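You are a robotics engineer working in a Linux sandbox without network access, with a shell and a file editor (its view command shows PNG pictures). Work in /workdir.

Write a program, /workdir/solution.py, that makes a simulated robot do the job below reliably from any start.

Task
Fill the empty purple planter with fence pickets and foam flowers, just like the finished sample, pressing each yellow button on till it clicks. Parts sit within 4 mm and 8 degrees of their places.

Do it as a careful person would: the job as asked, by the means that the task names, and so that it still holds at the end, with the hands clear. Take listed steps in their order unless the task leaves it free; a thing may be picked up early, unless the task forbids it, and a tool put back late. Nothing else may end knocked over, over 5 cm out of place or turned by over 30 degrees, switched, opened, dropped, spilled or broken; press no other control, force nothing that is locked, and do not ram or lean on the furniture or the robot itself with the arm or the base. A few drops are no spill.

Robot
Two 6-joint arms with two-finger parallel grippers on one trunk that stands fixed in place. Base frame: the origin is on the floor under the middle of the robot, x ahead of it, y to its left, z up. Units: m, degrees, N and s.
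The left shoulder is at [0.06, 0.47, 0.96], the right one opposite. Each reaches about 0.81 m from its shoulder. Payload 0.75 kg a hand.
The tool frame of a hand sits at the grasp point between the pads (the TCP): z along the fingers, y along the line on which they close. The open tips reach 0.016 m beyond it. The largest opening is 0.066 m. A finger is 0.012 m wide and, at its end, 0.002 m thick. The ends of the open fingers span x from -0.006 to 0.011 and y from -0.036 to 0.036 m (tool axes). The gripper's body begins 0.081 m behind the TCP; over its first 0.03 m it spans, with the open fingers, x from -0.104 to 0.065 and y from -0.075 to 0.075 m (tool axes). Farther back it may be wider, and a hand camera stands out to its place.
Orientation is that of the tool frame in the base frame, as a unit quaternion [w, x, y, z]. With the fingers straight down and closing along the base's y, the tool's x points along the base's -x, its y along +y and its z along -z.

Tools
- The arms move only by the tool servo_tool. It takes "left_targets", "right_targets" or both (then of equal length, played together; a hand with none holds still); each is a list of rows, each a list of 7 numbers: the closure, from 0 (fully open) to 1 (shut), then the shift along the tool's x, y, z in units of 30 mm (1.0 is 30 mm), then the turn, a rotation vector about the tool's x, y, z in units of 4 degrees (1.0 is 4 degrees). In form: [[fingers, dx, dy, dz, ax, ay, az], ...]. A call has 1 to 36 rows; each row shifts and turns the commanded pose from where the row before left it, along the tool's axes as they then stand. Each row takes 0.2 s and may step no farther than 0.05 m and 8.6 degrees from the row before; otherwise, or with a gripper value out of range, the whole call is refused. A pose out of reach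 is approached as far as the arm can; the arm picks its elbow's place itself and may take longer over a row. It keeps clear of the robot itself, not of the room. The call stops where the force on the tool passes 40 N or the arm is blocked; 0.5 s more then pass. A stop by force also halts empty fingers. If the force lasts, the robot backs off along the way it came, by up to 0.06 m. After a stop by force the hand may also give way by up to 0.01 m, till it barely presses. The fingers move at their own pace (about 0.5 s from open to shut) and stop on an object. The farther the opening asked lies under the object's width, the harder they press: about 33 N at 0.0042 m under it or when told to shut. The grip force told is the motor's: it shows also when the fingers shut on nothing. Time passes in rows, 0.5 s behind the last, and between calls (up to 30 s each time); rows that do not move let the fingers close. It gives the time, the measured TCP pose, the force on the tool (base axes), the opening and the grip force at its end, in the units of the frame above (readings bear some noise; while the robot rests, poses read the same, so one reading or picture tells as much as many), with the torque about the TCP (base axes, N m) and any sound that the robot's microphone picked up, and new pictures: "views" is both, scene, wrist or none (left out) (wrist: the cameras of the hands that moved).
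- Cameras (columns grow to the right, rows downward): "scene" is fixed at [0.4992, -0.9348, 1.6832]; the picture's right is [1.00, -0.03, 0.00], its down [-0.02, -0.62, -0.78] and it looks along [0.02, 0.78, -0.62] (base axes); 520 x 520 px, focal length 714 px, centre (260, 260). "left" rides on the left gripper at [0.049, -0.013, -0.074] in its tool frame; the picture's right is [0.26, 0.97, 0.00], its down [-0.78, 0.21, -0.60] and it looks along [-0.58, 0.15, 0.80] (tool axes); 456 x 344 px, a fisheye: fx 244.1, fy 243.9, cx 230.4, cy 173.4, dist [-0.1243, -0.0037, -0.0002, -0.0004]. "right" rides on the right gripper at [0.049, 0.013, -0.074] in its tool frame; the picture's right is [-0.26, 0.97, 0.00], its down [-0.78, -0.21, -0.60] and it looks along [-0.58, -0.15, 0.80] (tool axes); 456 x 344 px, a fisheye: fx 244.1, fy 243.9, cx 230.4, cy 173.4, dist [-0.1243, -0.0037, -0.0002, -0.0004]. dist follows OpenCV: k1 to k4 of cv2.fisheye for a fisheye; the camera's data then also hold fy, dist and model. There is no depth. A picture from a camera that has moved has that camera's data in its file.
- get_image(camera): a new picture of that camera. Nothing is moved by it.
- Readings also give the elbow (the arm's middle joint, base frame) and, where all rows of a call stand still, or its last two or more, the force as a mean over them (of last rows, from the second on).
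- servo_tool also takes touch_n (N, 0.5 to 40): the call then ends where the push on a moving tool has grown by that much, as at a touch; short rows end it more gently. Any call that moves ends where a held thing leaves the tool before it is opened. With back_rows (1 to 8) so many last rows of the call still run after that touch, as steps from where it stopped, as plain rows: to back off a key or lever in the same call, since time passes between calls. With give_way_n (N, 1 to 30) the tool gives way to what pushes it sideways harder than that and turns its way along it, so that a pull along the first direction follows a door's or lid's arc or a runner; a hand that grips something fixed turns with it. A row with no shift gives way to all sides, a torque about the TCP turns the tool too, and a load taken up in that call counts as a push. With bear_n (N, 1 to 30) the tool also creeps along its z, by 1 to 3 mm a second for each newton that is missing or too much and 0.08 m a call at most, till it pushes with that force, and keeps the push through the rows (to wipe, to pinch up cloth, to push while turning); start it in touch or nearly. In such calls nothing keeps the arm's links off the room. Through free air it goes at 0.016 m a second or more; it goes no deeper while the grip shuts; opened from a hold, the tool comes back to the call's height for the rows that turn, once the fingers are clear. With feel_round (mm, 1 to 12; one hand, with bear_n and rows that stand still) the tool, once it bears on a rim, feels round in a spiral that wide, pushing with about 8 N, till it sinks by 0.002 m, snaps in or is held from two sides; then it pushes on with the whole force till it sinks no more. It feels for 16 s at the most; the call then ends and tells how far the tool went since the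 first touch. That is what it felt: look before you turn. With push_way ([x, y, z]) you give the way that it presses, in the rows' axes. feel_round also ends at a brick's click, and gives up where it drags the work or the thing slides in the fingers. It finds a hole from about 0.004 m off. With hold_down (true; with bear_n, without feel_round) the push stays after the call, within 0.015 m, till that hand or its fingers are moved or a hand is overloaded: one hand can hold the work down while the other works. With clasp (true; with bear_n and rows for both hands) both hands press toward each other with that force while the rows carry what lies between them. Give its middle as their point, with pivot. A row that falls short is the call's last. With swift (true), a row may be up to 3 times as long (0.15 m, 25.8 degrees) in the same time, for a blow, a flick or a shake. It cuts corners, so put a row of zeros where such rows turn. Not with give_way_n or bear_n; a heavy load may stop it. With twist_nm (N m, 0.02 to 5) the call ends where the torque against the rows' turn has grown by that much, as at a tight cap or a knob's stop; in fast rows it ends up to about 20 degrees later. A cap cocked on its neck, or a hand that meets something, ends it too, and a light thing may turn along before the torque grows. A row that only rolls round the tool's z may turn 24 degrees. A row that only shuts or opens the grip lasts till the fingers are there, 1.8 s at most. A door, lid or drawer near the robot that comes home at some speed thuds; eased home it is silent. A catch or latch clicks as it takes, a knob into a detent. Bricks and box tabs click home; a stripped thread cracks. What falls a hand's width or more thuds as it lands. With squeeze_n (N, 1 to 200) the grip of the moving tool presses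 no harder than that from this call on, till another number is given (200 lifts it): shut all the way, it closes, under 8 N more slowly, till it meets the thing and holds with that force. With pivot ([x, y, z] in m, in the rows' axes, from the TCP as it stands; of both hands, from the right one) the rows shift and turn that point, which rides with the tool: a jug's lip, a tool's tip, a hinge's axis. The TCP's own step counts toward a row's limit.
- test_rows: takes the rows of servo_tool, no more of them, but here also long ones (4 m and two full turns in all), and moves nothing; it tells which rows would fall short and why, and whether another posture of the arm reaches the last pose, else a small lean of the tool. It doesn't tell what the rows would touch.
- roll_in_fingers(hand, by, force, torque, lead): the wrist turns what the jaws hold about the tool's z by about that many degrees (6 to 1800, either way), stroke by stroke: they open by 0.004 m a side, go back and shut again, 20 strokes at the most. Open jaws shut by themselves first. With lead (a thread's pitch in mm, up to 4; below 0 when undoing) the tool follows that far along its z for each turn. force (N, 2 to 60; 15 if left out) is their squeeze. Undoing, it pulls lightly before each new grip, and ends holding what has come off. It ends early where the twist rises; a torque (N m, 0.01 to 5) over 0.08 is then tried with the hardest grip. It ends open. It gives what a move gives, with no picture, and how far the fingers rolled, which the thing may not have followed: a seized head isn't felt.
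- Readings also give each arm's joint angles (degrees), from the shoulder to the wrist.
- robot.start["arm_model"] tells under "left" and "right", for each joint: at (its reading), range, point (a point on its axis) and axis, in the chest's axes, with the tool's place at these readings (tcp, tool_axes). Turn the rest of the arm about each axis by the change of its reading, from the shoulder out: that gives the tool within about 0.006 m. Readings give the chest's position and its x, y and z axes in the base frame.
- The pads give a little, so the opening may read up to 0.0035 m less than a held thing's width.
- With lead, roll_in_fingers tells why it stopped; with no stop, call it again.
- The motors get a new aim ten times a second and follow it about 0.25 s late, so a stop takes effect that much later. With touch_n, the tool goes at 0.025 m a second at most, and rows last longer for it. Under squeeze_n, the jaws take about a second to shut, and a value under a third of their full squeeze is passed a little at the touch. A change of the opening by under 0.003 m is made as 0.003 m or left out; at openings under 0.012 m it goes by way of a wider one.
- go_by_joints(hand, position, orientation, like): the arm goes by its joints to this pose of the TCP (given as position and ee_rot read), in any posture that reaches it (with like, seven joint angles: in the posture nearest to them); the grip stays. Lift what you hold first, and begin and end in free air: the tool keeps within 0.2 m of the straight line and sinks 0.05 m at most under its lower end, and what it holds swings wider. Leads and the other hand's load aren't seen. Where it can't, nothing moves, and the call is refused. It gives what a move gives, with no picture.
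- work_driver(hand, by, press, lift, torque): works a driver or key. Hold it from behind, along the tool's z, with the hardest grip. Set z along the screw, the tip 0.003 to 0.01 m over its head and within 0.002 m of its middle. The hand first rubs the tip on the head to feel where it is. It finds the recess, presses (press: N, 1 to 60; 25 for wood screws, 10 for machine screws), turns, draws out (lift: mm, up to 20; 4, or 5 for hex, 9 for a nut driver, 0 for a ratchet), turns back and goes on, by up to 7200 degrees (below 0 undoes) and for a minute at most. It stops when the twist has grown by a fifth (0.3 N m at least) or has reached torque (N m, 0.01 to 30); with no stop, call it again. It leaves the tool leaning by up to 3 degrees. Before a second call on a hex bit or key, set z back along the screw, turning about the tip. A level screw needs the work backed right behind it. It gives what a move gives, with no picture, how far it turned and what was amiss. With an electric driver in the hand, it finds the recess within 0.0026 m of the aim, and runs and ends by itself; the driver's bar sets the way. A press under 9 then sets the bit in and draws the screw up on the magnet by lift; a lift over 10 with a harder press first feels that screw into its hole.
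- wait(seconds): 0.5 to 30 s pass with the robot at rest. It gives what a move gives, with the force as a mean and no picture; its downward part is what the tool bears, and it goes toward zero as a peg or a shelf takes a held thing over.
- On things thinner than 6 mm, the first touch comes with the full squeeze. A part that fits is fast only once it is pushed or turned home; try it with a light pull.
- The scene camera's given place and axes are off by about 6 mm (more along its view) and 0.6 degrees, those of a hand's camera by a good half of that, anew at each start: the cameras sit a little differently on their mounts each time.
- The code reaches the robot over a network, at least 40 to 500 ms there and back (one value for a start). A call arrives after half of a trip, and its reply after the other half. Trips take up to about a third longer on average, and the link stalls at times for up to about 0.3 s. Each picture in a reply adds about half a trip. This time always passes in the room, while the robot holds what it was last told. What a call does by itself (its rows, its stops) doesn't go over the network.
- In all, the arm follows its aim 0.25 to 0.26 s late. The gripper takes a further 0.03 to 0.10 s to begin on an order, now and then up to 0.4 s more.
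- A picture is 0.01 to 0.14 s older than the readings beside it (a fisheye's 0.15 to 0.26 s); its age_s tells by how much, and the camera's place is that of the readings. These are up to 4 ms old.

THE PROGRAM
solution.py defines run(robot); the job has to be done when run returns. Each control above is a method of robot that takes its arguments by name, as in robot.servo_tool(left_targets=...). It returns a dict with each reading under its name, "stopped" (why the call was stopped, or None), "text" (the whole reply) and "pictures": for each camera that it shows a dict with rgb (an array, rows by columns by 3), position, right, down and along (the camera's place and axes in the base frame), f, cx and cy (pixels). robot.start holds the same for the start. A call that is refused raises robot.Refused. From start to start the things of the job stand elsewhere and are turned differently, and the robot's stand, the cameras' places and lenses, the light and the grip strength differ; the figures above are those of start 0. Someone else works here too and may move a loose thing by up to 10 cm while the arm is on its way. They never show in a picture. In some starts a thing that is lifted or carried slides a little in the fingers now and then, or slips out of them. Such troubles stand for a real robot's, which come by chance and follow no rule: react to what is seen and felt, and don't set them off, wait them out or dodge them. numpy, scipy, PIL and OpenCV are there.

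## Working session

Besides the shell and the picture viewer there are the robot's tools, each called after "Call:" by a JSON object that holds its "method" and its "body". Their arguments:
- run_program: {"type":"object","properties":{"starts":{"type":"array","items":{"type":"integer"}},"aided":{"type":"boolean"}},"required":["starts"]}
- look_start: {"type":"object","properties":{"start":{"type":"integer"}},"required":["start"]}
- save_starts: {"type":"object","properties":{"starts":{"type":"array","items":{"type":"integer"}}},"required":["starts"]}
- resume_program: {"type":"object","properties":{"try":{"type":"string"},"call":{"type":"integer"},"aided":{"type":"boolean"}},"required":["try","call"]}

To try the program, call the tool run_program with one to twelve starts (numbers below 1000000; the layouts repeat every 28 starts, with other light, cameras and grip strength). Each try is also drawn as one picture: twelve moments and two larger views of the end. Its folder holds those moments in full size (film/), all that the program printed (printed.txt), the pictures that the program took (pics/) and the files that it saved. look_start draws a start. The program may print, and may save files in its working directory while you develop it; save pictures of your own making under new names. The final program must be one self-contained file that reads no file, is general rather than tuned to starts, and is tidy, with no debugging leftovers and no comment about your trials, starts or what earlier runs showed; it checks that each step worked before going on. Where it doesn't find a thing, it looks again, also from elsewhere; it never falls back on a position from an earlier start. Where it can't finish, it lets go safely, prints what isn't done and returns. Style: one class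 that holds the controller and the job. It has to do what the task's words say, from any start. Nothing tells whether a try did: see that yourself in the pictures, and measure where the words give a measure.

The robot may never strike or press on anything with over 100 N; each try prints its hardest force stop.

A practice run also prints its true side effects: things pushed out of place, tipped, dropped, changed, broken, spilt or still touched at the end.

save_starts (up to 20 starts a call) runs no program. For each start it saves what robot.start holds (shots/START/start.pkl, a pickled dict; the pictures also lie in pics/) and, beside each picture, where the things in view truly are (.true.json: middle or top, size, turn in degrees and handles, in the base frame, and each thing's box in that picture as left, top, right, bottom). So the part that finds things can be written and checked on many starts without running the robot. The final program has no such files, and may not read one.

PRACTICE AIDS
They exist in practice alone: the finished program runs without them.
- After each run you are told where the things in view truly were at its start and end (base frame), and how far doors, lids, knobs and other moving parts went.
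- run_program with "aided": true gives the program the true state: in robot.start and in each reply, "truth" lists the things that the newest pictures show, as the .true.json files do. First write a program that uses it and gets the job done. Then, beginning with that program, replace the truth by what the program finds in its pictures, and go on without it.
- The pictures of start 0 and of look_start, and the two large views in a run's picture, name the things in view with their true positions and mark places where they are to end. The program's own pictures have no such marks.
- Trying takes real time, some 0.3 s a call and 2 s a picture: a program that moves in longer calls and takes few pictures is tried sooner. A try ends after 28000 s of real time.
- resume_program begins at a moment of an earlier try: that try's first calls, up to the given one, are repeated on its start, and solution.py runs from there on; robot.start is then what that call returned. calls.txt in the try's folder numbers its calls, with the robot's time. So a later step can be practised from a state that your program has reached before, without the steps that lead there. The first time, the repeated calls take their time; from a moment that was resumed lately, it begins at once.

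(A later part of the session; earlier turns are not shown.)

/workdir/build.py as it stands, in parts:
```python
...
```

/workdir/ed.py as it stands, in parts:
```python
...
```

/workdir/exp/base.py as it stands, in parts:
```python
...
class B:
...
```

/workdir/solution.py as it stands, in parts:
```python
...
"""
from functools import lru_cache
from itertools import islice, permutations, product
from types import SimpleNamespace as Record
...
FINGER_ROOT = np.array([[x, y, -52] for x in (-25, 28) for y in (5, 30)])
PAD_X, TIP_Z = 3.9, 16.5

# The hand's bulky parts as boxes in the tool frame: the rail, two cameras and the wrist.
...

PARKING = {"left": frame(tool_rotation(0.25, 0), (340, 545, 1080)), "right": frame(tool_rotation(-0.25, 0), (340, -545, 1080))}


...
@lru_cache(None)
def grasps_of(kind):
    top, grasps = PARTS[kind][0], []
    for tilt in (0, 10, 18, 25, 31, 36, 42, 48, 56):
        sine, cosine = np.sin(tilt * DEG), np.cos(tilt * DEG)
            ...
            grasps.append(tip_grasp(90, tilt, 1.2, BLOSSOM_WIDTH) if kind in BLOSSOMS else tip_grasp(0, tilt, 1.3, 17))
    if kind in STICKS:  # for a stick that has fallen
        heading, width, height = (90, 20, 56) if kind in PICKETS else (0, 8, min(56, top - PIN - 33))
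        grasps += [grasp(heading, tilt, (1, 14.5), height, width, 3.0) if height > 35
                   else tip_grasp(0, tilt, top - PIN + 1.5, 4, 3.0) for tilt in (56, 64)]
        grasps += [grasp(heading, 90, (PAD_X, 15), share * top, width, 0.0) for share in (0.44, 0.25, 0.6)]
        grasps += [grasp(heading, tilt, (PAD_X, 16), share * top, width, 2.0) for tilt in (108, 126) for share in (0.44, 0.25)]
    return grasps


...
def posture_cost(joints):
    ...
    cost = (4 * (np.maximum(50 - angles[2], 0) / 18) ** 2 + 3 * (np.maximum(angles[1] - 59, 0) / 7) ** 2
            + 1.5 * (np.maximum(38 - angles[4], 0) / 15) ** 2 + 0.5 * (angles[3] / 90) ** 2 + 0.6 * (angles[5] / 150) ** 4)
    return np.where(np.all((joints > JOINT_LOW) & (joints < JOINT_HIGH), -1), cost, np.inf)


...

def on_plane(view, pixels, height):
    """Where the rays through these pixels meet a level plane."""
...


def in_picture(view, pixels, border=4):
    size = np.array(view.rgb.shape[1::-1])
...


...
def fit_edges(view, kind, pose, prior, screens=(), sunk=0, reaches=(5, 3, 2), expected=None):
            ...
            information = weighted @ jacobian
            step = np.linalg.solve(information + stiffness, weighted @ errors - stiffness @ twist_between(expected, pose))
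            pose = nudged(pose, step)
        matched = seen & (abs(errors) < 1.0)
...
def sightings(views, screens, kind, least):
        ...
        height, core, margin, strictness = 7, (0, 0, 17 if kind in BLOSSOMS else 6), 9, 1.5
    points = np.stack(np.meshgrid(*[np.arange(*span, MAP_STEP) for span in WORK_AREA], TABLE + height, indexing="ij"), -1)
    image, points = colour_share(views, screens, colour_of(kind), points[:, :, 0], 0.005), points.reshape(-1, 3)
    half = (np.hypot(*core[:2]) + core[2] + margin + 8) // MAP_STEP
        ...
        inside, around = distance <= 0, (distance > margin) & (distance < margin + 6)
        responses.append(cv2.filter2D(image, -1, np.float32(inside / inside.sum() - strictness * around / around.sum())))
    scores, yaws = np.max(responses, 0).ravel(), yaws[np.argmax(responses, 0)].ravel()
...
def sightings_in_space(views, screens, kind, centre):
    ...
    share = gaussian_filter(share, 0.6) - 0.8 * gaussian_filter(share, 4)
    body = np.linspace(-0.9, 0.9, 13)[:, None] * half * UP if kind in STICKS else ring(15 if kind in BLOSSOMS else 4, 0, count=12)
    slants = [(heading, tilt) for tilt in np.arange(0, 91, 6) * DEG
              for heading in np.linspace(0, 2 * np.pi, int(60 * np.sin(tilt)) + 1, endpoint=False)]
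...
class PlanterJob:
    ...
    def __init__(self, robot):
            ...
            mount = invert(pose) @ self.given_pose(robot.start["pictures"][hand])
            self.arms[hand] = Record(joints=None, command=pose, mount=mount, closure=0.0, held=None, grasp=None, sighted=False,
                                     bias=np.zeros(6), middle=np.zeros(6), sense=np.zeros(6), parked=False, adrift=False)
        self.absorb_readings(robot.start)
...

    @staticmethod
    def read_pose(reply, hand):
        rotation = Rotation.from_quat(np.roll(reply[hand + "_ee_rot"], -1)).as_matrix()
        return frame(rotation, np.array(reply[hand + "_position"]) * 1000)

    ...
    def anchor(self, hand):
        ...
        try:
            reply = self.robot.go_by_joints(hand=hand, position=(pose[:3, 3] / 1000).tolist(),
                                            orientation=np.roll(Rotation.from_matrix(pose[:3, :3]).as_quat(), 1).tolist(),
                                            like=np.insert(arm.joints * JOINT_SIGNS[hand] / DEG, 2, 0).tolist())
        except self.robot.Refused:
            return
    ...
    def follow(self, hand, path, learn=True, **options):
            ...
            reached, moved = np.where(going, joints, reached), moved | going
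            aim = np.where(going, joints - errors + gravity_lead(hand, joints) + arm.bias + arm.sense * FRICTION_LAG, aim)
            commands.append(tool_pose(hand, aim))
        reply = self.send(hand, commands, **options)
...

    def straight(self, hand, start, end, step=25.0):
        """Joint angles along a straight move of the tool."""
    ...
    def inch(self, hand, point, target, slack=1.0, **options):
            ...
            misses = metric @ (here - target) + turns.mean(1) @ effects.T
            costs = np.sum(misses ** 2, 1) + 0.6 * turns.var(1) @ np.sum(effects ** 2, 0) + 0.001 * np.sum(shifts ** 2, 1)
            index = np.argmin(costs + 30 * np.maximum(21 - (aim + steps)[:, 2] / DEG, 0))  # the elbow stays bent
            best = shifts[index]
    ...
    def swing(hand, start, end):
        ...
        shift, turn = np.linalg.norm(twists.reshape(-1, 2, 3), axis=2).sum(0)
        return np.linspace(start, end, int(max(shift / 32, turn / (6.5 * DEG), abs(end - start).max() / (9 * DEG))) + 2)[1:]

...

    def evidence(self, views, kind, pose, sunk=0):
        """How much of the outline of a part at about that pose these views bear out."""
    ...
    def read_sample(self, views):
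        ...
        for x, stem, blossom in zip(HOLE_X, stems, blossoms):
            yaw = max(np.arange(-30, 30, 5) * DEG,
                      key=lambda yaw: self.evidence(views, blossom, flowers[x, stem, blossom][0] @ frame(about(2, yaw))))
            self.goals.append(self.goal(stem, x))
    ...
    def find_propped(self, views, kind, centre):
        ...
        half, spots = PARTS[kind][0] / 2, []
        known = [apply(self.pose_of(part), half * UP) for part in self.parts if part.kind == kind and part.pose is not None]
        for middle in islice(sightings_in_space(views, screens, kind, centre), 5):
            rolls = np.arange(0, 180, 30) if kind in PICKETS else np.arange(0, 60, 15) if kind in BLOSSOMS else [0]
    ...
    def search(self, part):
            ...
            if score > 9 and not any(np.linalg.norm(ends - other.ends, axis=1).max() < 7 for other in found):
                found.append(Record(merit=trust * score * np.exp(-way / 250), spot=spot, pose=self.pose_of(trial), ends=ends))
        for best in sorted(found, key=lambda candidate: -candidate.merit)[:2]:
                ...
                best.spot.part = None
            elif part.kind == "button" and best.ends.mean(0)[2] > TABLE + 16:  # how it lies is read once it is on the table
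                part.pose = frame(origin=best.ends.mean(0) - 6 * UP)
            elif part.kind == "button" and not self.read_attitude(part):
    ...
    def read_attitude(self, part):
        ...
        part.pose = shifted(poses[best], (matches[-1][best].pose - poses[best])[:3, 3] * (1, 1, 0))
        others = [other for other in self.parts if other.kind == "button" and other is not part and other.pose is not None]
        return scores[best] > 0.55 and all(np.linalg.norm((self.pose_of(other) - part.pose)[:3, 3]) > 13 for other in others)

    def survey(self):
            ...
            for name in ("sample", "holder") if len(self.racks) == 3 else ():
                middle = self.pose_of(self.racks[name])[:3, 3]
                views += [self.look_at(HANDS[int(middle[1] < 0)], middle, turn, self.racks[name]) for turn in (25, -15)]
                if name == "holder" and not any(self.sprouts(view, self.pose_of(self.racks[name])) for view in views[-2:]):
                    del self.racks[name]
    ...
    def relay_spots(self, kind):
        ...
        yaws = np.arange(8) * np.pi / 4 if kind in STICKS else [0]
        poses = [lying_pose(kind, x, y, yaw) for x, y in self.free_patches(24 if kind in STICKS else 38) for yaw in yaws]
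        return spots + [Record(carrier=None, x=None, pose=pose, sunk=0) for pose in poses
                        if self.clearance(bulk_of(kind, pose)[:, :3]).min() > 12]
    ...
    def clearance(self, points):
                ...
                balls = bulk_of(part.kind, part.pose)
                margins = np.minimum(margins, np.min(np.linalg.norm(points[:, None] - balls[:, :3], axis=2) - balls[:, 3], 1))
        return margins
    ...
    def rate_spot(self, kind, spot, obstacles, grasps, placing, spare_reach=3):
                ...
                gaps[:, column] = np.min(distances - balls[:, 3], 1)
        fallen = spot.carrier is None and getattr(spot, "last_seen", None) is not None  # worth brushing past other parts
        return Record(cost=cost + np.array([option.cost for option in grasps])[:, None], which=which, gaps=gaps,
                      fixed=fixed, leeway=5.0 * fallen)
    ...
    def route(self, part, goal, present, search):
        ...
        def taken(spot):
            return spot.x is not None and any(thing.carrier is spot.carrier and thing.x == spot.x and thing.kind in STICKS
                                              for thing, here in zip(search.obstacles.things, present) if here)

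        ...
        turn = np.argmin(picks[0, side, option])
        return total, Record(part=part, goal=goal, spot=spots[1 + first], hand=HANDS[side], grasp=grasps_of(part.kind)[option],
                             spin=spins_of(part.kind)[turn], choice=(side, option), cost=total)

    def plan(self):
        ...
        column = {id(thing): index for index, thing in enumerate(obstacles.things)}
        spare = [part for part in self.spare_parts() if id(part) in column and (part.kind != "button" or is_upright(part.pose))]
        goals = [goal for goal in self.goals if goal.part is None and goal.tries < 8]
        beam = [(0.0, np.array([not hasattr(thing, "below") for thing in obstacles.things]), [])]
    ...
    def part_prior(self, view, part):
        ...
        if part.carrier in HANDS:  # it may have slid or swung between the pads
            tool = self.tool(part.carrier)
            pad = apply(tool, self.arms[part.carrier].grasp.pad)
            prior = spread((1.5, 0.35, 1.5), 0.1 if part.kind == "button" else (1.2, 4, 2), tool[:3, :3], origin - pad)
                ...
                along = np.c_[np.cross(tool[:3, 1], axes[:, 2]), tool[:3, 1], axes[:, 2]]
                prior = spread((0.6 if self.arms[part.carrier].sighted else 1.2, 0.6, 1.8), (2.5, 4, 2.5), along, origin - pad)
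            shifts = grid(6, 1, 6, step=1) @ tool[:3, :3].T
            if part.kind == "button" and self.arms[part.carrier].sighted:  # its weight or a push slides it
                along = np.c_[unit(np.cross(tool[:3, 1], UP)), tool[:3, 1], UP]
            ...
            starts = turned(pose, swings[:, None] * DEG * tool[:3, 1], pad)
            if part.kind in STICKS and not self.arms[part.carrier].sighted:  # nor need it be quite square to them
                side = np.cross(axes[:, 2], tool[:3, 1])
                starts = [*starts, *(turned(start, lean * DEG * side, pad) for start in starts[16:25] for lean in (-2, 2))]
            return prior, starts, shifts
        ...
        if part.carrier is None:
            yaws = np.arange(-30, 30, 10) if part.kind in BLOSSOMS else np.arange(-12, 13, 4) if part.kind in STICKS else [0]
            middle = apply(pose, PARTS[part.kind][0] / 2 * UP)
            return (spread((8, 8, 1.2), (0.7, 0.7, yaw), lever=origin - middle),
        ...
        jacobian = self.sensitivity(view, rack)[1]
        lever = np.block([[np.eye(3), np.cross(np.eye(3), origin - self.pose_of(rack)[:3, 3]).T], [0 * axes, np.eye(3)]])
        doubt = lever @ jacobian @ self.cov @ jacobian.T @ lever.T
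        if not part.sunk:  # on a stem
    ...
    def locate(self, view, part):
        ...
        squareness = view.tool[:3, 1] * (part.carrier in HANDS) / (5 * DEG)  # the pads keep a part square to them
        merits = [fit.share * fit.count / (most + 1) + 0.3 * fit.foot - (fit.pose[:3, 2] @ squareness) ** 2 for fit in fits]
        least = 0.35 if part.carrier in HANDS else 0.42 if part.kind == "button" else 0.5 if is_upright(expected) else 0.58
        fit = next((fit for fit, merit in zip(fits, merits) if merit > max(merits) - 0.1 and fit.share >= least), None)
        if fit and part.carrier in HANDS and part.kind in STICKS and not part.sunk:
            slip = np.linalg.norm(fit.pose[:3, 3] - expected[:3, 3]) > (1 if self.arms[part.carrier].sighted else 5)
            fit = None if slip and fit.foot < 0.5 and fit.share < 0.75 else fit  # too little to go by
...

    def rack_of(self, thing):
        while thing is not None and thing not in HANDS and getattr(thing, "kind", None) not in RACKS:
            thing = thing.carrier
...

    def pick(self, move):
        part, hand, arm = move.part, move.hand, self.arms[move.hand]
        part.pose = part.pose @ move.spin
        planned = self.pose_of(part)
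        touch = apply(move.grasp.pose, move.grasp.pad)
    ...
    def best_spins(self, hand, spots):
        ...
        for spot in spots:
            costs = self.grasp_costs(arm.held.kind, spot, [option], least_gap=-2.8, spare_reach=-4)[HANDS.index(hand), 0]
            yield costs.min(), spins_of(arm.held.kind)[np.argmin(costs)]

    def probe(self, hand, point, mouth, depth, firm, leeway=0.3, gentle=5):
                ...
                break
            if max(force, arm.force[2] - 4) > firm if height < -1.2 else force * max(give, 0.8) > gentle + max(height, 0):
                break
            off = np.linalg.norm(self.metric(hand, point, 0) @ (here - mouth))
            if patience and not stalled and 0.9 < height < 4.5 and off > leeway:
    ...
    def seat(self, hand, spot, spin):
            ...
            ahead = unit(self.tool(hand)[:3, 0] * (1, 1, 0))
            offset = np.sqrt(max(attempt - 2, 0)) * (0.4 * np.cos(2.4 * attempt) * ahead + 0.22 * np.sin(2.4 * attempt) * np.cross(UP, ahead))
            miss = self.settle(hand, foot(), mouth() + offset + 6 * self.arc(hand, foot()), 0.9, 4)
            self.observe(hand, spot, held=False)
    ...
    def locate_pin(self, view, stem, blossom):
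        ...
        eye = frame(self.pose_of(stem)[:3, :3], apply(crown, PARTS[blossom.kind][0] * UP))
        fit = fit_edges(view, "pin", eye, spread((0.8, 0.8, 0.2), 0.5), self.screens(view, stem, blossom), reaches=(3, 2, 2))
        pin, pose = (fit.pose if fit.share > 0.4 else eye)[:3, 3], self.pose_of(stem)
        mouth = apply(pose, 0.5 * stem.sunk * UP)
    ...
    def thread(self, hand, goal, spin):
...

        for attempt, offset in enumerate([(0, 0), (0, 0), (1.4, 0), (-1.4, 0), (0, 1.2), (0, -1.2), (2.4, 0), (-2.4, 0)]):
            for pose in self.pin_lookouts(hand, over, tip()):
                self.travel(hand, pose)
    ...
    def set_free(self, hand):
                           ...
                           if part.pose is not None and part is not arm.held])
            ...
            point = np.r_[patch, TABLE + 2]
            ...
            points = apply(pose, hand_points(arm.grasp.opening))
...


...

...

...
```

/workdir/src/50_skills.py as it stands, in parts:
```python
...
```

```bash
cd /workdir && cat > /tmp/e.py <<'EOF'
from ed import *
# ---- head
sub(H, '''PARKING = {"left": frame(tool_rotation(0.25, 0), (340, 545, 1080)), "right": frame(tool_rotation(-0.25, 0), (340, -545, 1080))}''',
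 '''PARKING = {"left": frame(tool_rotation(0.25, 0), (340, 545, 1080)),
           "right": frame(tool_rotation(-0.25, 0), (340, -545, 1080))}''')
sub(H, '''        grasps += [grasp(heading, tilt, (PAD_X, 16), share * top, width, 2.0) for tilt in (108, 126) for share in (0.44, 0.25)]''',
 '''        grasps += [grasp(heading, tilt, (PAD_X, 16), share * top, width, 2.0)
                   for tilt in (108, 126) for share in (0.44, 0.25)]''')
sub(H, '''            + 1.5 * (np.maximum(38 - angles[4], 0) / 15) ** 2 + 0.5 * (angles[3] / 90) ** 2 + 0.6 * (angles[5] / 150) ** 4)''',
 '''            + 1.5 * (np.maximum(38 - angles[4], 0) / 15) ** 2
            + 0.5 * (angles[3] / 90) ** 2 + 0.6 * (angles[5] / 150) ** 4)''')
sub(H, '''            step = np.linalg.solve(information + stiffness, weighted @ errors - stiffness @ twist_between(expected, pose))
            pose = nudged(pose, step)''',
 '''            pull = weighted @ errors - stiffness @ twist_between(expected, pose)
            pose = nudged(pose, np.linalg.solve(information + stiffness, pull))''')
sub(H, '''    points = np.stack(np.meshgrid(*[np.arange(*span, MAP_STEP) for span in WORK_AREA], TABLE + height, indexing="ij"), -1)
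''', '''    ticks = [np.arange(*span, MAP_STEP) for span in WORK_AREA]
    points = np.stack(np.meshgrid(*ticks, TABLE + height, indexing="ij"), -1)
''')
sub(H, '''        responses.append(cv2.filter2D(image, -1, np.float32(inside / inside.sum() - strictness * around / around.sum())))''',
 '''        kernel = inside / inside.sum() - strictness * around / around.sum()
        responses.append(cv2.filter2D(image, -1, np.float32(kernel)))''')
sub(H, '''    body = np.linspace(-0.9, 0.9, 13)[:, None] * half * UP if kind in STICKS else ring(15 if kind in BLOSSOMS else 4, 0, count=12)
''', '''    if kind in STICKS:
        body = np.linspace(-0.9, 0.9, 13)[:, None] * half * UP
    else:
        body = ring(15 if kind in BLOSSOMS else 4, 0, count=12)
''')
# ---- class
sub(C, '''            self.arms[hand] = Record(joints=None, command=pose, mount=mount, closure=0.0, held=None, grasp=None, sighted=False,
                                     bias=np.zeros(6), middle=np.zeros(6), sense=np.zeros(6), parked=False, adrift=False)''',
 '''            self.arms[hand] = Record(joints=None, command=pose, mount=mount, closure=0.0, parked=False, adrift=False,
                                     held=None, grasp=None, sighted=False,
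                                     bias=np.zeros(6), middle=np.zeros(6), sense=np.zeros(6))''')
# ---- motion
sub(M, '''        try:
            reply = self.robot.go_by_joints(hand=hand, position=(pose[:3, 3] / 1000).tolist(),
                                            orientation=np.roll(Rotation.from_matrix(pose[:3, :3]).as_quat(), 1).tolist(),
                                            like=np.insert(arm.joints * JOINT_SIGNS[hand] / DEG, 2, 0).tolist())''',
 '''        quaternion = np.roll(Rotation.from_matrix(pose[:3, :3]).as_quat(), 1)
        posture = np.insert(arm.joints * JOINT_SIGNS[hand] / DEG, 2, 0)
        try:
            reply = self.robot.go_by_joints(hand=hand, position=(pose[:3, 3] / 1000).tolist(),
                                            orientation=quaternion.tolist(), like=posture.tolist())''')
sub(M, '''            aim = np.where(going, joints - errors + gravity_lead(hand, joints) + arm.bias + arm.sense * FRICTION_LAG, aim)
''', '''            lead = gravity_lead(hand, joints) + arm.bias + arm.sense * FRICTION_LAG
            aim = np.where(going, joints - errors + lead, aim)
''')
sub(M, '''            costs = np.sum(misses ** 2, 1) + 0.6 * turns.var(1) @ np.sum(effects ** 2, 0) + 0.001 * np.sum(shifts ** 2, 1)
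''', '''            doubts = turns.var(1) @ np.sum(effects ** 2, 0)
            costs = np.sum(misses ** 2, 1) + 0.6 * doubts + 0.001 * np.sum(shifts ** 2, 1)
''')
sub(M, '''        return np.linspace(start, end, int(max(shift / 32, turn / (6.5 * DEG), abs(end - start).max() / (9 * DEG))) + 2)[1:]''',
 '''        rows = max(shift / 32, turn / (6.5 * DEG), abs(end - start).max() / (9 * DEG))
        return np.linspace(start, end, int(rows) + 2)[1:]''')
# ---- see
sub(E, '''            yaw = max(np.arange(-30, 30, 5) * DEG,
                      key=lambda yaw: self.evidence(views, blossom, flowers[x, stem, blossom][0] @ frame(about(2, yaw))))''',
 '''            pose, yaws = flowers[x, stem, blossom][0], np.arange(-30, 30, 5) * DEG
            yaw = max(yaws, key=lambda yaw: self.evidence(views, blossom, pose @ frame(about(2, yaw))))''')
sub(E, '''        known = [apply(self.pose_of(part), half * UP) for part in self.parts if part.kind == kind and part.pose is not None]''',
 '''        known = [apply(self.pose_of(part), half * UP) for part in self.parts
                 if part.kind == kind and part.pose is not None]''')
sub(E, '''                found.append(Record(merit=trust * score * np.exp(-way / 250), spot=spot, pose=self.pose_of(trial), ends=ends))''',
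 '''                merit = trust * score * np.exp(-way / 250)
                found.append(Record(merit=merit, spot=spot, pose=self.pose_of(trial), ends=ends))''')
sub(E, '''            elif part.kind == "button" and best.ends.mean(0)[2] > TABLE + 16:  # how it lies is read once it is on the table
                part.pose = frame(origin=best.ends.mean(0) - 6 * UP)''',
 '''            elif part.kind == "button" and best.ends.mean(0)[2] > TABLE + 16:
                part.pose = frame(origin=best.ends.mean(0) - 6 * UP)  # how it lies is read once it is on the table''')
sub(E, '''        others = [other for other in self.parts if other.kind == "button" and other is not part and other.pose is not None]
        return scores[best] > 0.55 and all(np.linalg.norm((self.pose_of(other) - part.pose)[:3, 3]) > 13 for other in others)''',
 '''        others = [self.pose_of(other)[:3, 3] for other in self.parts
                  if other.kind == "button" and other is not part and other.pose is not None]
        return scores[best] > 0.55 and all(np.linalg.norm(other - part.pose[:3, 3]) > 13 for other in others)''')
sub(E, '''                middle = self.pose_of(self.racks[name])[:3, 3]
                views += [self.look_at(HANDS[int(middle[1] < 0)], middle, turn, self.racks[name]) for turn in (25, -15)]
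                if name == "holder" and not any(self.sprouts(view, self.pose_of(self.racks[name])) for view in views[-2:]):''',
 '''                rack = self.racks[name]
                middle = self.pose_of(rack)[:3, 3]
                views += [self.look_at(HANDS[int(middle[1] < 0)], middle, turn, rack) for turn in (25, -15)]
                if name == "holder" and not any(self.sprouts(view, self.pose_of(rack)) for view in views[-2:]):''')
# ---- plan
sub(P, '''        poses = [lying_pose(kind, x, y, yaw) for x, y in self.free_patches(24 if kind in STICKS else 38) for yaw in yaws]
''', '''        patches = self.free_patches(24 if kind in STICKS else 38)
        poses = [lying_pose(kind, x, y, yaw) for x, y in patches for yaw in yaws]
''')
sub(P, '''                margins = np.minimum(margins, np.min(np.linalg.norm(points[:, None] - balls[:, :3], axis=2) - balls[:, 3], 1))''',
 '''                gaps = np.linalg.norm(points[:, None] - balls[:, :3], axis=2) - balls[:, 3]
                margins = np.minimum(margins, gaps.min(1))''')
sub(P, '''        fallen = spot.carrier is None and getattr(spot, "last_seen", None) is not None  # worth brushing past other parts
''', '''        # A fallen part is worth brushing past other parts.
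        fallen = spot.carrier is None and getattr(spot, "last_seen", None) is not None
''')
sub(P, '''            return spot.x is not None and any(thing.carrier is spot.carrier and thing.x == spot.x and thing.kind in STICKS
                                              for thing, here in zip(search.obstacles.things, present) if here)''',
 '''            sticks = [thing for thing, here in zip(search.obstacles.things, present) if here and thing.kind in STICKS]
            return spot.x is not None and any(stick.carrier is spot.carrier and stick.x == spot.x for stick in sticks)''')
sub(P, '''        return total, Record(part=part, goal=goal, spot=spots[1 + first], hand=HANDS[side], grasp=grasps_of(part.kind)[option],
                             spin=spins_of(part.kind)[turn], choice=(side, option), cost=total)''',
 '''        return total, Record(part=part, goal=goal, spot=spots[1 + first], hand=HANDS[side], choice=(side, option),
                             cost=total,  #DBG
                             grasp=grasps_of(part.kind)[option], spin=spins_of(part.kind)[turn])''')
sub(P, '''        spare = [part for part in self.spare_parts() if id(part) in column and (part.kind != "button" or is_upright(part.pose))]''',
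 '''        spare = [part for part in self.spare_parts()
                 if id(part) in column and (part.kind != "button" or is_upright(part.pose))]''')
# ---- skills
sub(S, '''                prior = spread((0.6 if self.arms[part.carrier].sighted else 1.2, 0.6, 1.8), (2.5, 4, 2.5), along, origin - pad)''',
 '''                prior = spread((0.6 if arm.sighted else 1.2, 0.6, 1.8), (2.5, 4, 2.5), along, origin - pad)''')
sub(S, '''            tool = self.tool(part.carrier)
            pad = apply(tool, self.arms[part.carrier].grasp.pad)''', '''            arm, tool = self.arms[part.carrier], self.tool(part.carrier)
            pad = apply(tool, arm.grasp.pad)''')
sub(S, '''            if part.kind == "button" and self.arms[part.carrier].sighted:  # its weight''', '''            if part.kind == "button" and arm.sighted:  # its weight''')
sub(S, '''            if part.kind in STICKS and not self.arms[part.carrier].sighted:  # nor need it be quite square to them
                side = np.cross(axes[:, 2], tool[:3, 1])
                starts = [*starts, *(turned(start, lean * DEG * side, pad) for start in starts[16:25] for lean in (-2, 2))]''',
 '''            if part.kind in STICKS and not arm.sighted:  # nor need it be quite square to them
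                lean = 2 * DEG * np.cross(axes[:, 2], tool[:3, 1])
                starts = [*starts, *(turned(start, side * lean, pad) for start in starts[16:25] for side in (-1, 1))]''')
sub(S, '''            yaws = np.arange(-30, 30, 10) if part.kind in BLOSSOMS else np.arange(-12, 13, 4) if part.kind in STICKS else [0]
''', '''            yaws = range(-30, 30, 10) if part.kind in BLOSSOMS else range(-12, 13, 4) if part.kind in STICKS else [0]
''')
sub(S, '''        lever = np.block([[np.eye(3), np.cross(np.eye(3), origin - self.pose_of(rack)[:3, 3]).T], [0 * axes, np.eye(3)]])
''', '''        lever = np.eye(6)
        lever[:3, 3:] = np.cross(np.eye(3), origin - self.pose_of(rack)[:3, 3]).T
''')
sub(S, '''        merits = [fit.share * fit.count / (most + 1) + 0.3 * fit.foot - (fit.pose[:3, 2] @ squareness) ** 2 for fit in fits]
        least = 0.35 if part.carrier in HANDS else 0.42 if part.kind == "button" else 0.5 if is_upright(expected) else 0.58
''', '''        merits = [fit.share * fit.count / (most + 1) + 0.3 * fit.foot - (fit.pose[:3, 2] @ squareness) ** 2
                  for fit in fits]
        least = 0.42 if part.kind == "button" else 0.5 if is_upright(expected) else 0.58
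        least = 0.35 if part.carrier in HANDS else least
''')
sub(S, '''            costs = self.grasp_costs(arm.held.kind, spot, [option], least_gap=-2.8, spare_reach=-4)[HANDS.index(hand), 0]
''', '''            costs = self.grasp_costs(arm.held.kind, spot, [option], least_gap=-2.8, spare_reach=-4)
            costs = costs[HANDS.index(hand), 0]
''')
sub(S, '''            if max(force, arm.force[2] - 4) > firm if height < -1.2 else force * max(give, 0.8) > gentle + max(height, 0):
                break
''', '''            if height < -1.2 and max(force, arm.force[2] - 4) > firm:
                break
            if height >= -1.2 and force * max(give, 0.8) > gentle + max(height, 0):
                break
''')
sub(S, '''            offset = np.sqrt(max(attempt - 2, 0)) * (0.4 * np.cos(2.4 * attempt) * ahead + 0.22 * np.sin(2.4 * attempt) * np.cross(UP, ahead))
''', '''            spiral = 0.4 * np.cos(2.4 * attempt) * ahead + 0.22 * np.sin(2.4 * attempt) * np.cross(UP, ahead)
            offset = np.sqrt(max(attempt - 2, 0)) * spiral
''')
sub(S, '''        fit = fit_edges(view, "pin", eye, spread((0.8, 0.8, 0.2), 0.5), self.screens(view, stem, blossom), reaches=(3, 2, 2))
''', '''        screens = self.screens(view, stem, blossom)
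        fit = fit_edges(view, "pin", eye, spread((0.8, 0.8, 0.2), 0.5), screens, reaches=(3, 2, 2))
''')
sub(S, '''        for attempt, offset in enumerate([(0, 0), (0, 0), (1.4, 0), (-1.4, 0), (0, 1.2), (0, -1.2), (2.4, 0), (-2.4, 0)]):
''', '''        offsets = [(0, 0), (0, 0), (1.4, 0), (-1.4, 0), (0, 1.2), (0, -1.2), (2.4, 0), (-2.4, 0)]
        for attempt, offset in enumerate(offsets):
''')
sub(S, '''        for patch, turn, tilt in product(self.free_patches(45) or self.free_patches(10), (0, -45, 45), (-34, -20, 0, 20, 35, 48, 56)):
''', '''        patches = self.free_patches(45) or self.free_patches(10)
        for patch, turn, tilt in product(patches, (0, -45, 45), (-34, -20, 0, 20, 35, 48, 56)):
''')
sub(S, '''            gap = min(np.min(gaps_to_hand(apply(invert(pose), balls[:, :3]), arm.grasp.opening) - balls[:, 3]), points[:, 0].min() - 170,
''', '''            gaps = gaps_to_hand(apply(invert(pose), balls[:, :3]), arm.grasp.opening) - balls[:, 3]
            gap = min(gaps.min(), points[:, 0].min() - 170,
''')
sub(S, '''            options.append((posture_cost(joints_for(hand, pose)) + crowding(gap - 8) + apply(pose, middle)[2] / 4 + 0.7 * slant, pose))
''', '''            fall = apply(pose, middle)[2] / 4 + 0.7 * slant
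            options.append((posture_cost(joints_for(hand, pose)) + crowding(gap - 8) + fall, pose))
''')
sub(S, '''        """Turns a fallen button toward upright: the hand takes it leaning one way and sets it down leaning the other."""''',
 '''        """Turns a fallen button toward upright: the hand leans one way to take it and the other to set it down."""''')
sub(S, '''            except Setback as setback:
                self.say("SETBACK", setback.args[0])  #DBG
''', '''            except Setback as setback:
                self.say("SETBACK", setback.args[0])  #DBG
                print("Setback: %s." % setback.args[0])
''')
# ---- run
sub(R, '''            self.say("SETBACK", setback.args[0])  #DBG
''', '''            self.say("SETBACK", setback.args[0])  #DBG
            print("Setback: %s." % setback.args[0])
''')
sub(R, '''            steps = [lambda: self.set_free(hand)] * bool(self.arms[hand].held) + [lambda: self.travel(hand, PARKING[hand])]
            for step in steps:
                try:
                    step()
''', '''            steps = [partial(self.set_free, hand)] if self.arms[hand].held else []
            for step in steps + [partial(self.travel, hand, PARKING[hand])]:
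                try:
                    step()
''')
sub(H, "from functools import lru_cache\n", "from functools import lru_cache, partial\n")
EOF
PYTHONPATH=.:$PYTHONPATH python3 /tmp/e.py; python3 build.py final; for f in src/[0-9]*.py; do grep -v '#DBG' $f | awk -v f=$f 'length > 120 {print f": "$0}'; done; python3 -m pyflakes solution.py; grep -n "Setback(" solution.py
```

```text
2292 lines
758:class Setback(Exception):
1198:        raise Setback("the %s arm doesn't get there" % hand)
1211:            raise Setback("the arm was stopped: %s" % reply["stopped"])
1396:            raise Setback("the %s can't be seen" % rack.name)
1477:            raise Setback("the planter, the sample or the holder can't be found")
1766:        return Setback("the %s is not where it should be" % part.kind)
1817:        raise Setback("the %s keeps moving" % rack.name)
1842:                raise Setback("the %s has moved" % part.kind, False)
1861:            raise Setback("the fingers don't get to the %s" % part.kind)
1902:            raise Setback("the %s jams in the %s" % (part.kind, rack.name))
2023:        raise Setback("the %s doesn't go in" % part.kind)
2115:        raise Setback("the %s doesn't go on" % part.kind)
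2140:                raise Setback("the hand has no room", False)
python3.13: No module named pyflakes
```

```bash
cd /workdir && cat > lint.py <<'EOF'
import ast,collections,builtins,symtable
src=open('solution.py').read();tree=ast.parse(src)
loads=collections.Counter(n.id for n in ast.walk(tree) if isinstance(n,ast.Name) and isinstance(n.ctx,ast.Load))
attrs=collections.Counter(n.attr for n in ast.walk(tree) if isinstance(n,ast.Attribute) and isinstance(n.ctx,ast.Load))
top=set()
for n in tree.body:
    if isinstance(n,(ast.FunctionDef,ast.ClassDef)): names=[n.name]
    elif isinstance(n,(ast.Import,ast.ImportFrom)): names=[(a.asname or a.name) for a in n.names]
    else: names=[m.id for m in ast.walk(n) if isinstance(m,ast.Name) and isinstance(m.ctx,ast.Store)]
    top|=set(names)
    for x in names:
        if not loads[x]: print('unused global',x)
for c in tree.body:
    if isinstance(c,ast.ClassDef):
        for f in c.body:
            if isinstance(f,ast.FunctionDef) and not attrs[f.name]: print('unused method',f.name)
for f in ast.walk(tree):
    if isinstance(f,ast.FunctionDef):
        st={n.id for n in ast.walk(f) if isinstance(n,ast.Name) and isinstance(n.ctx,ast.Store)}|{a.arg for a in f.args.args}
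        ld={n.id for n in ast.walk(f) if isinstance(n,ast.Name) and isinstance(n.ctx,ast.Load)}
        for x in st-ld-{'_'}: print('unused local',f.name,x)
        if not ast.get_docstring(f): print('  nodoc',f.name,end=';')
print()
for n in ast.walk(tree):
    if isinstance(n,ast.Attribute) and isinstance(n.ctx,ast.Store) and not attrs[n.attr]: print('attr never read',n.attr,n.lineno)
    if isinstance(n,ast.Call) and getattr(n.func,'id','')=='Record':
        for k in n.keywords:
            if k.arg and not attrs[k.arg]: print('field never read',k.arg,n.lineno)
def walk(t):
    for s in t.get_symbols():
        if s.is_global() and s.is_referenced() and s.get_name() not in top and not hasattr(builtins,s.get_name()): print('undefined',t.get_name(),s.get_name())
    for c in t.get_children(): walk(c)
walk(symtable.symtable(src,'s','exec'))
stored={n.attr for n in ast.walk(tree) if isinstance(n,ast.Attribute) and isinstance(n.ctx,ast.Store)}
meth={f.name for f in ast.walk(tree) if isinstance(f,ast.FunctionDef)}
print({n.attr for n in ast.walk(tree) if isinstance(n,ast.Attribute) and getattr(n.value,'id','')=='self'}-stored-meth)
EOF
python3 lint.py
```

```text
unused global TIP_Z
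unused global on_plane
unused global run
unused method __init__
  nodoc unit;  nodoc spin;  nodoc frame;  nodoc flat_pose;  nodoc invert;  nodoc apply;  nodoc shifted;  nodoc twist_between;  nodoc yaw_of;  nodoc tool_pose;  nodoc ring;  nodoc lathe;  nodoc petal_centres;  nodoc is_upright;  nodoc grasps_of;  nodoc gaps_to_rack;  nodoc crowding;  nodoc project;  nodoc in_picture;  nodoc membership;  nodoc colour_map;  nodoc finger_pieces;  nodoc colour_of;  nodoc run;  nodoc __init__;  nodoc read_pose;  nodoc given_pose;  nodoc joint_errors;  nodoc true_joints;  nodoc tool;  nodoc carrier_pose;  nodoc set_pose;  nodoc make_view;  nodoc place_camera;unused local straight self
  nodoc glide;  nodoc require;  nodoc grip;unused local evidence self
  nodoc add_part;  nodoc spot_pose;  nodoc is_free;  nodoc spare_parts;unused local rack_of self
  nodoc rack_of;unused local pick arm
  nodoc pick;  nodoc stem_under;  nodoc rise_from;  nodoc lay_down;  nodoc work;  nodoc costs;  nodoc taken;  nodoc aim;  nodoc sight;  nodoc mouth;  nodoc foot;  nodoc over;  nodoc tip;  nodoc over;  nodoc spin;
{'OFFSETS', 'PLACE', 'PLAY', 'MOUNT', 'PLAY_SPREAD'}
```

```bash
cd /workdir && grep -n "on_plane\|TIP_Z" *.py | grep -v "^solution" | head; cat > /tmp/e.py <<'EOF'
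from ed import *
sub(H, "PAD_X, TIP_Z = 3.9, 16.5\n", "PAD_X = 3.9\n")
s=open(H).read()
a=s.index("def on_plane(");b=s.index("def in_picture(")
open('/workdir/on_plane.txt','w').write(s[a:b])
open(H,'w').write(s[:a]+s[b:])
sub(M, """    def straight(self, hand, start, end, step=25.0):""", """    @staticmethod
    def straight(hand, start, end, step=25.0):""")
sub(E, """    def evidence(self, views, kind, pose, sunk=0):""", """    @staticmethod
    def evidence(views, kind, pose, sunk=0):""")
sub(S, """    def rack_of(self, thing):
""", """    @staticmethod
    def rack_of(thing):
        \"\"\"What bears a thing in the end: a rack, a hand or, as None, the table.\"\"\"
""")
sub(S, """    def pick(self, move):
        part, hand, arm = move.part, move.hand, self.arms[move.hand]
""", """    def pick(self, move):
        \"\"\"Takes up a part, looking at it anew on the way down.\"\"\"
        part, hand = move.part, move.hand
""")
sub(S, 'self.say("  opening", arm.opening)', 'self.say("  opening", self.arms[hand].opening)')
sub(R, """    def work(self):
""", """    def work(self):
        \"\"\"Surveys the table, then plans and makes one move at a time till the planter is full.\"\"\"
""")
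sub(H, """def grasps_of(kind):
""", """def grasps_of(kind):
    \"\"\"The ways to hold a part, with the hand at several tilts.\"\"\"
""")
EOF
PYTHONPATH=.:$PYTHONPATH python3 /tmp/e.py; python3 build.py final; python3 lint.py | grep -v nodoc; grep -n "#" solution.py | cut -c1-150 | sed -n 1,200p | grep -v "^.*# ----" | awk -F'#' '{print $2}' | tr '\n' '|'
```

```text
lib.py:36:PAD_X, TIP_Z = 3.9, 16.5
lib.py:416:def on_plane(view, pixels, height):
2285 lines
unused global run
unused method __init__
{'MOUNT', 'OFFSETS', 'PLAY_SPREAD', 'PLACE', 'PLAY'}
 The arms.| N mm per radian| The outline of a finger in the tool frame, with y counted from its gripping face.| The hand's bulky parts as boxes in the tool frame: the rail, two cameras and the wrist.| The things of the job. A rack's frame is in the middle of its top, a part's at its foot.| by about so many pixels the edges of a thin part may all seem shifted outward or inward| red over blue on its top in neutral light| Colour classes: ranges of hue, saturation and value.| up to these heights the colour may fade| as far as it stands out of a blossom| held any higher, the foot is out of the picture| the shaft, with the collar behind the fingers| for a stick that has fallen| in bright light their red is cut off| in the shade it looks amber| the short edges across it tell much| the rim of a hole is no edge of the stick in it| the two edges of a narrow side face can't be told apart| for shadows| a top ends at its darker side faces as well| not in the dark| in the hand's shadow| Blur makes a thin part look thicker or thinner all round, which tells nothing of its distance.| its eye has another colour| Where the estimated quantities sit in the state vector.| unknown things hide edges| where the command has ended isn't told| A joint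 that has moved trails its command by its friction, which tells the middle of its dead band.| the elbow stays bent| the clutter beyond may look alike| it has only fallen onto the pin| how it lies is read once it is on the table| the hand's camera has to see the stick's foot| The far side of the desk is cluttered and the robot's own frame is on the near side.| A fallen part is worth brushing past other parts.| Keep the cheapest way to each set of filled goals.| a button's turn doesn't show| it may have slid or swung between the pads| mostly along itself| its weight or a push slides it| it is too small to tell its distance by its size| nor need it be quite square to them| on a stem| most likely it hasn't moved in the fingers| the pads keep a part square to them| too little to go by| in a rack the fingers will tell| a stick jams if it leans as far as it can| mm per newton| how much farther from the camera the foot is than it seems; a touch tells| a fresh look, against another background| a harder push slides it between the pads| a stall lower than expected may also be a jam in the hole| on the pin: the rest of the way sets the stem upright| an early touch: it is farther from the camera than it seems| it has turned between the pads| it is hemmed in: any grasp will do to bring it into the open|
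```

```bash
cd /workdir && cp -r src src_043 && cp solution.py final_043.py
```

```text
(no output)
```

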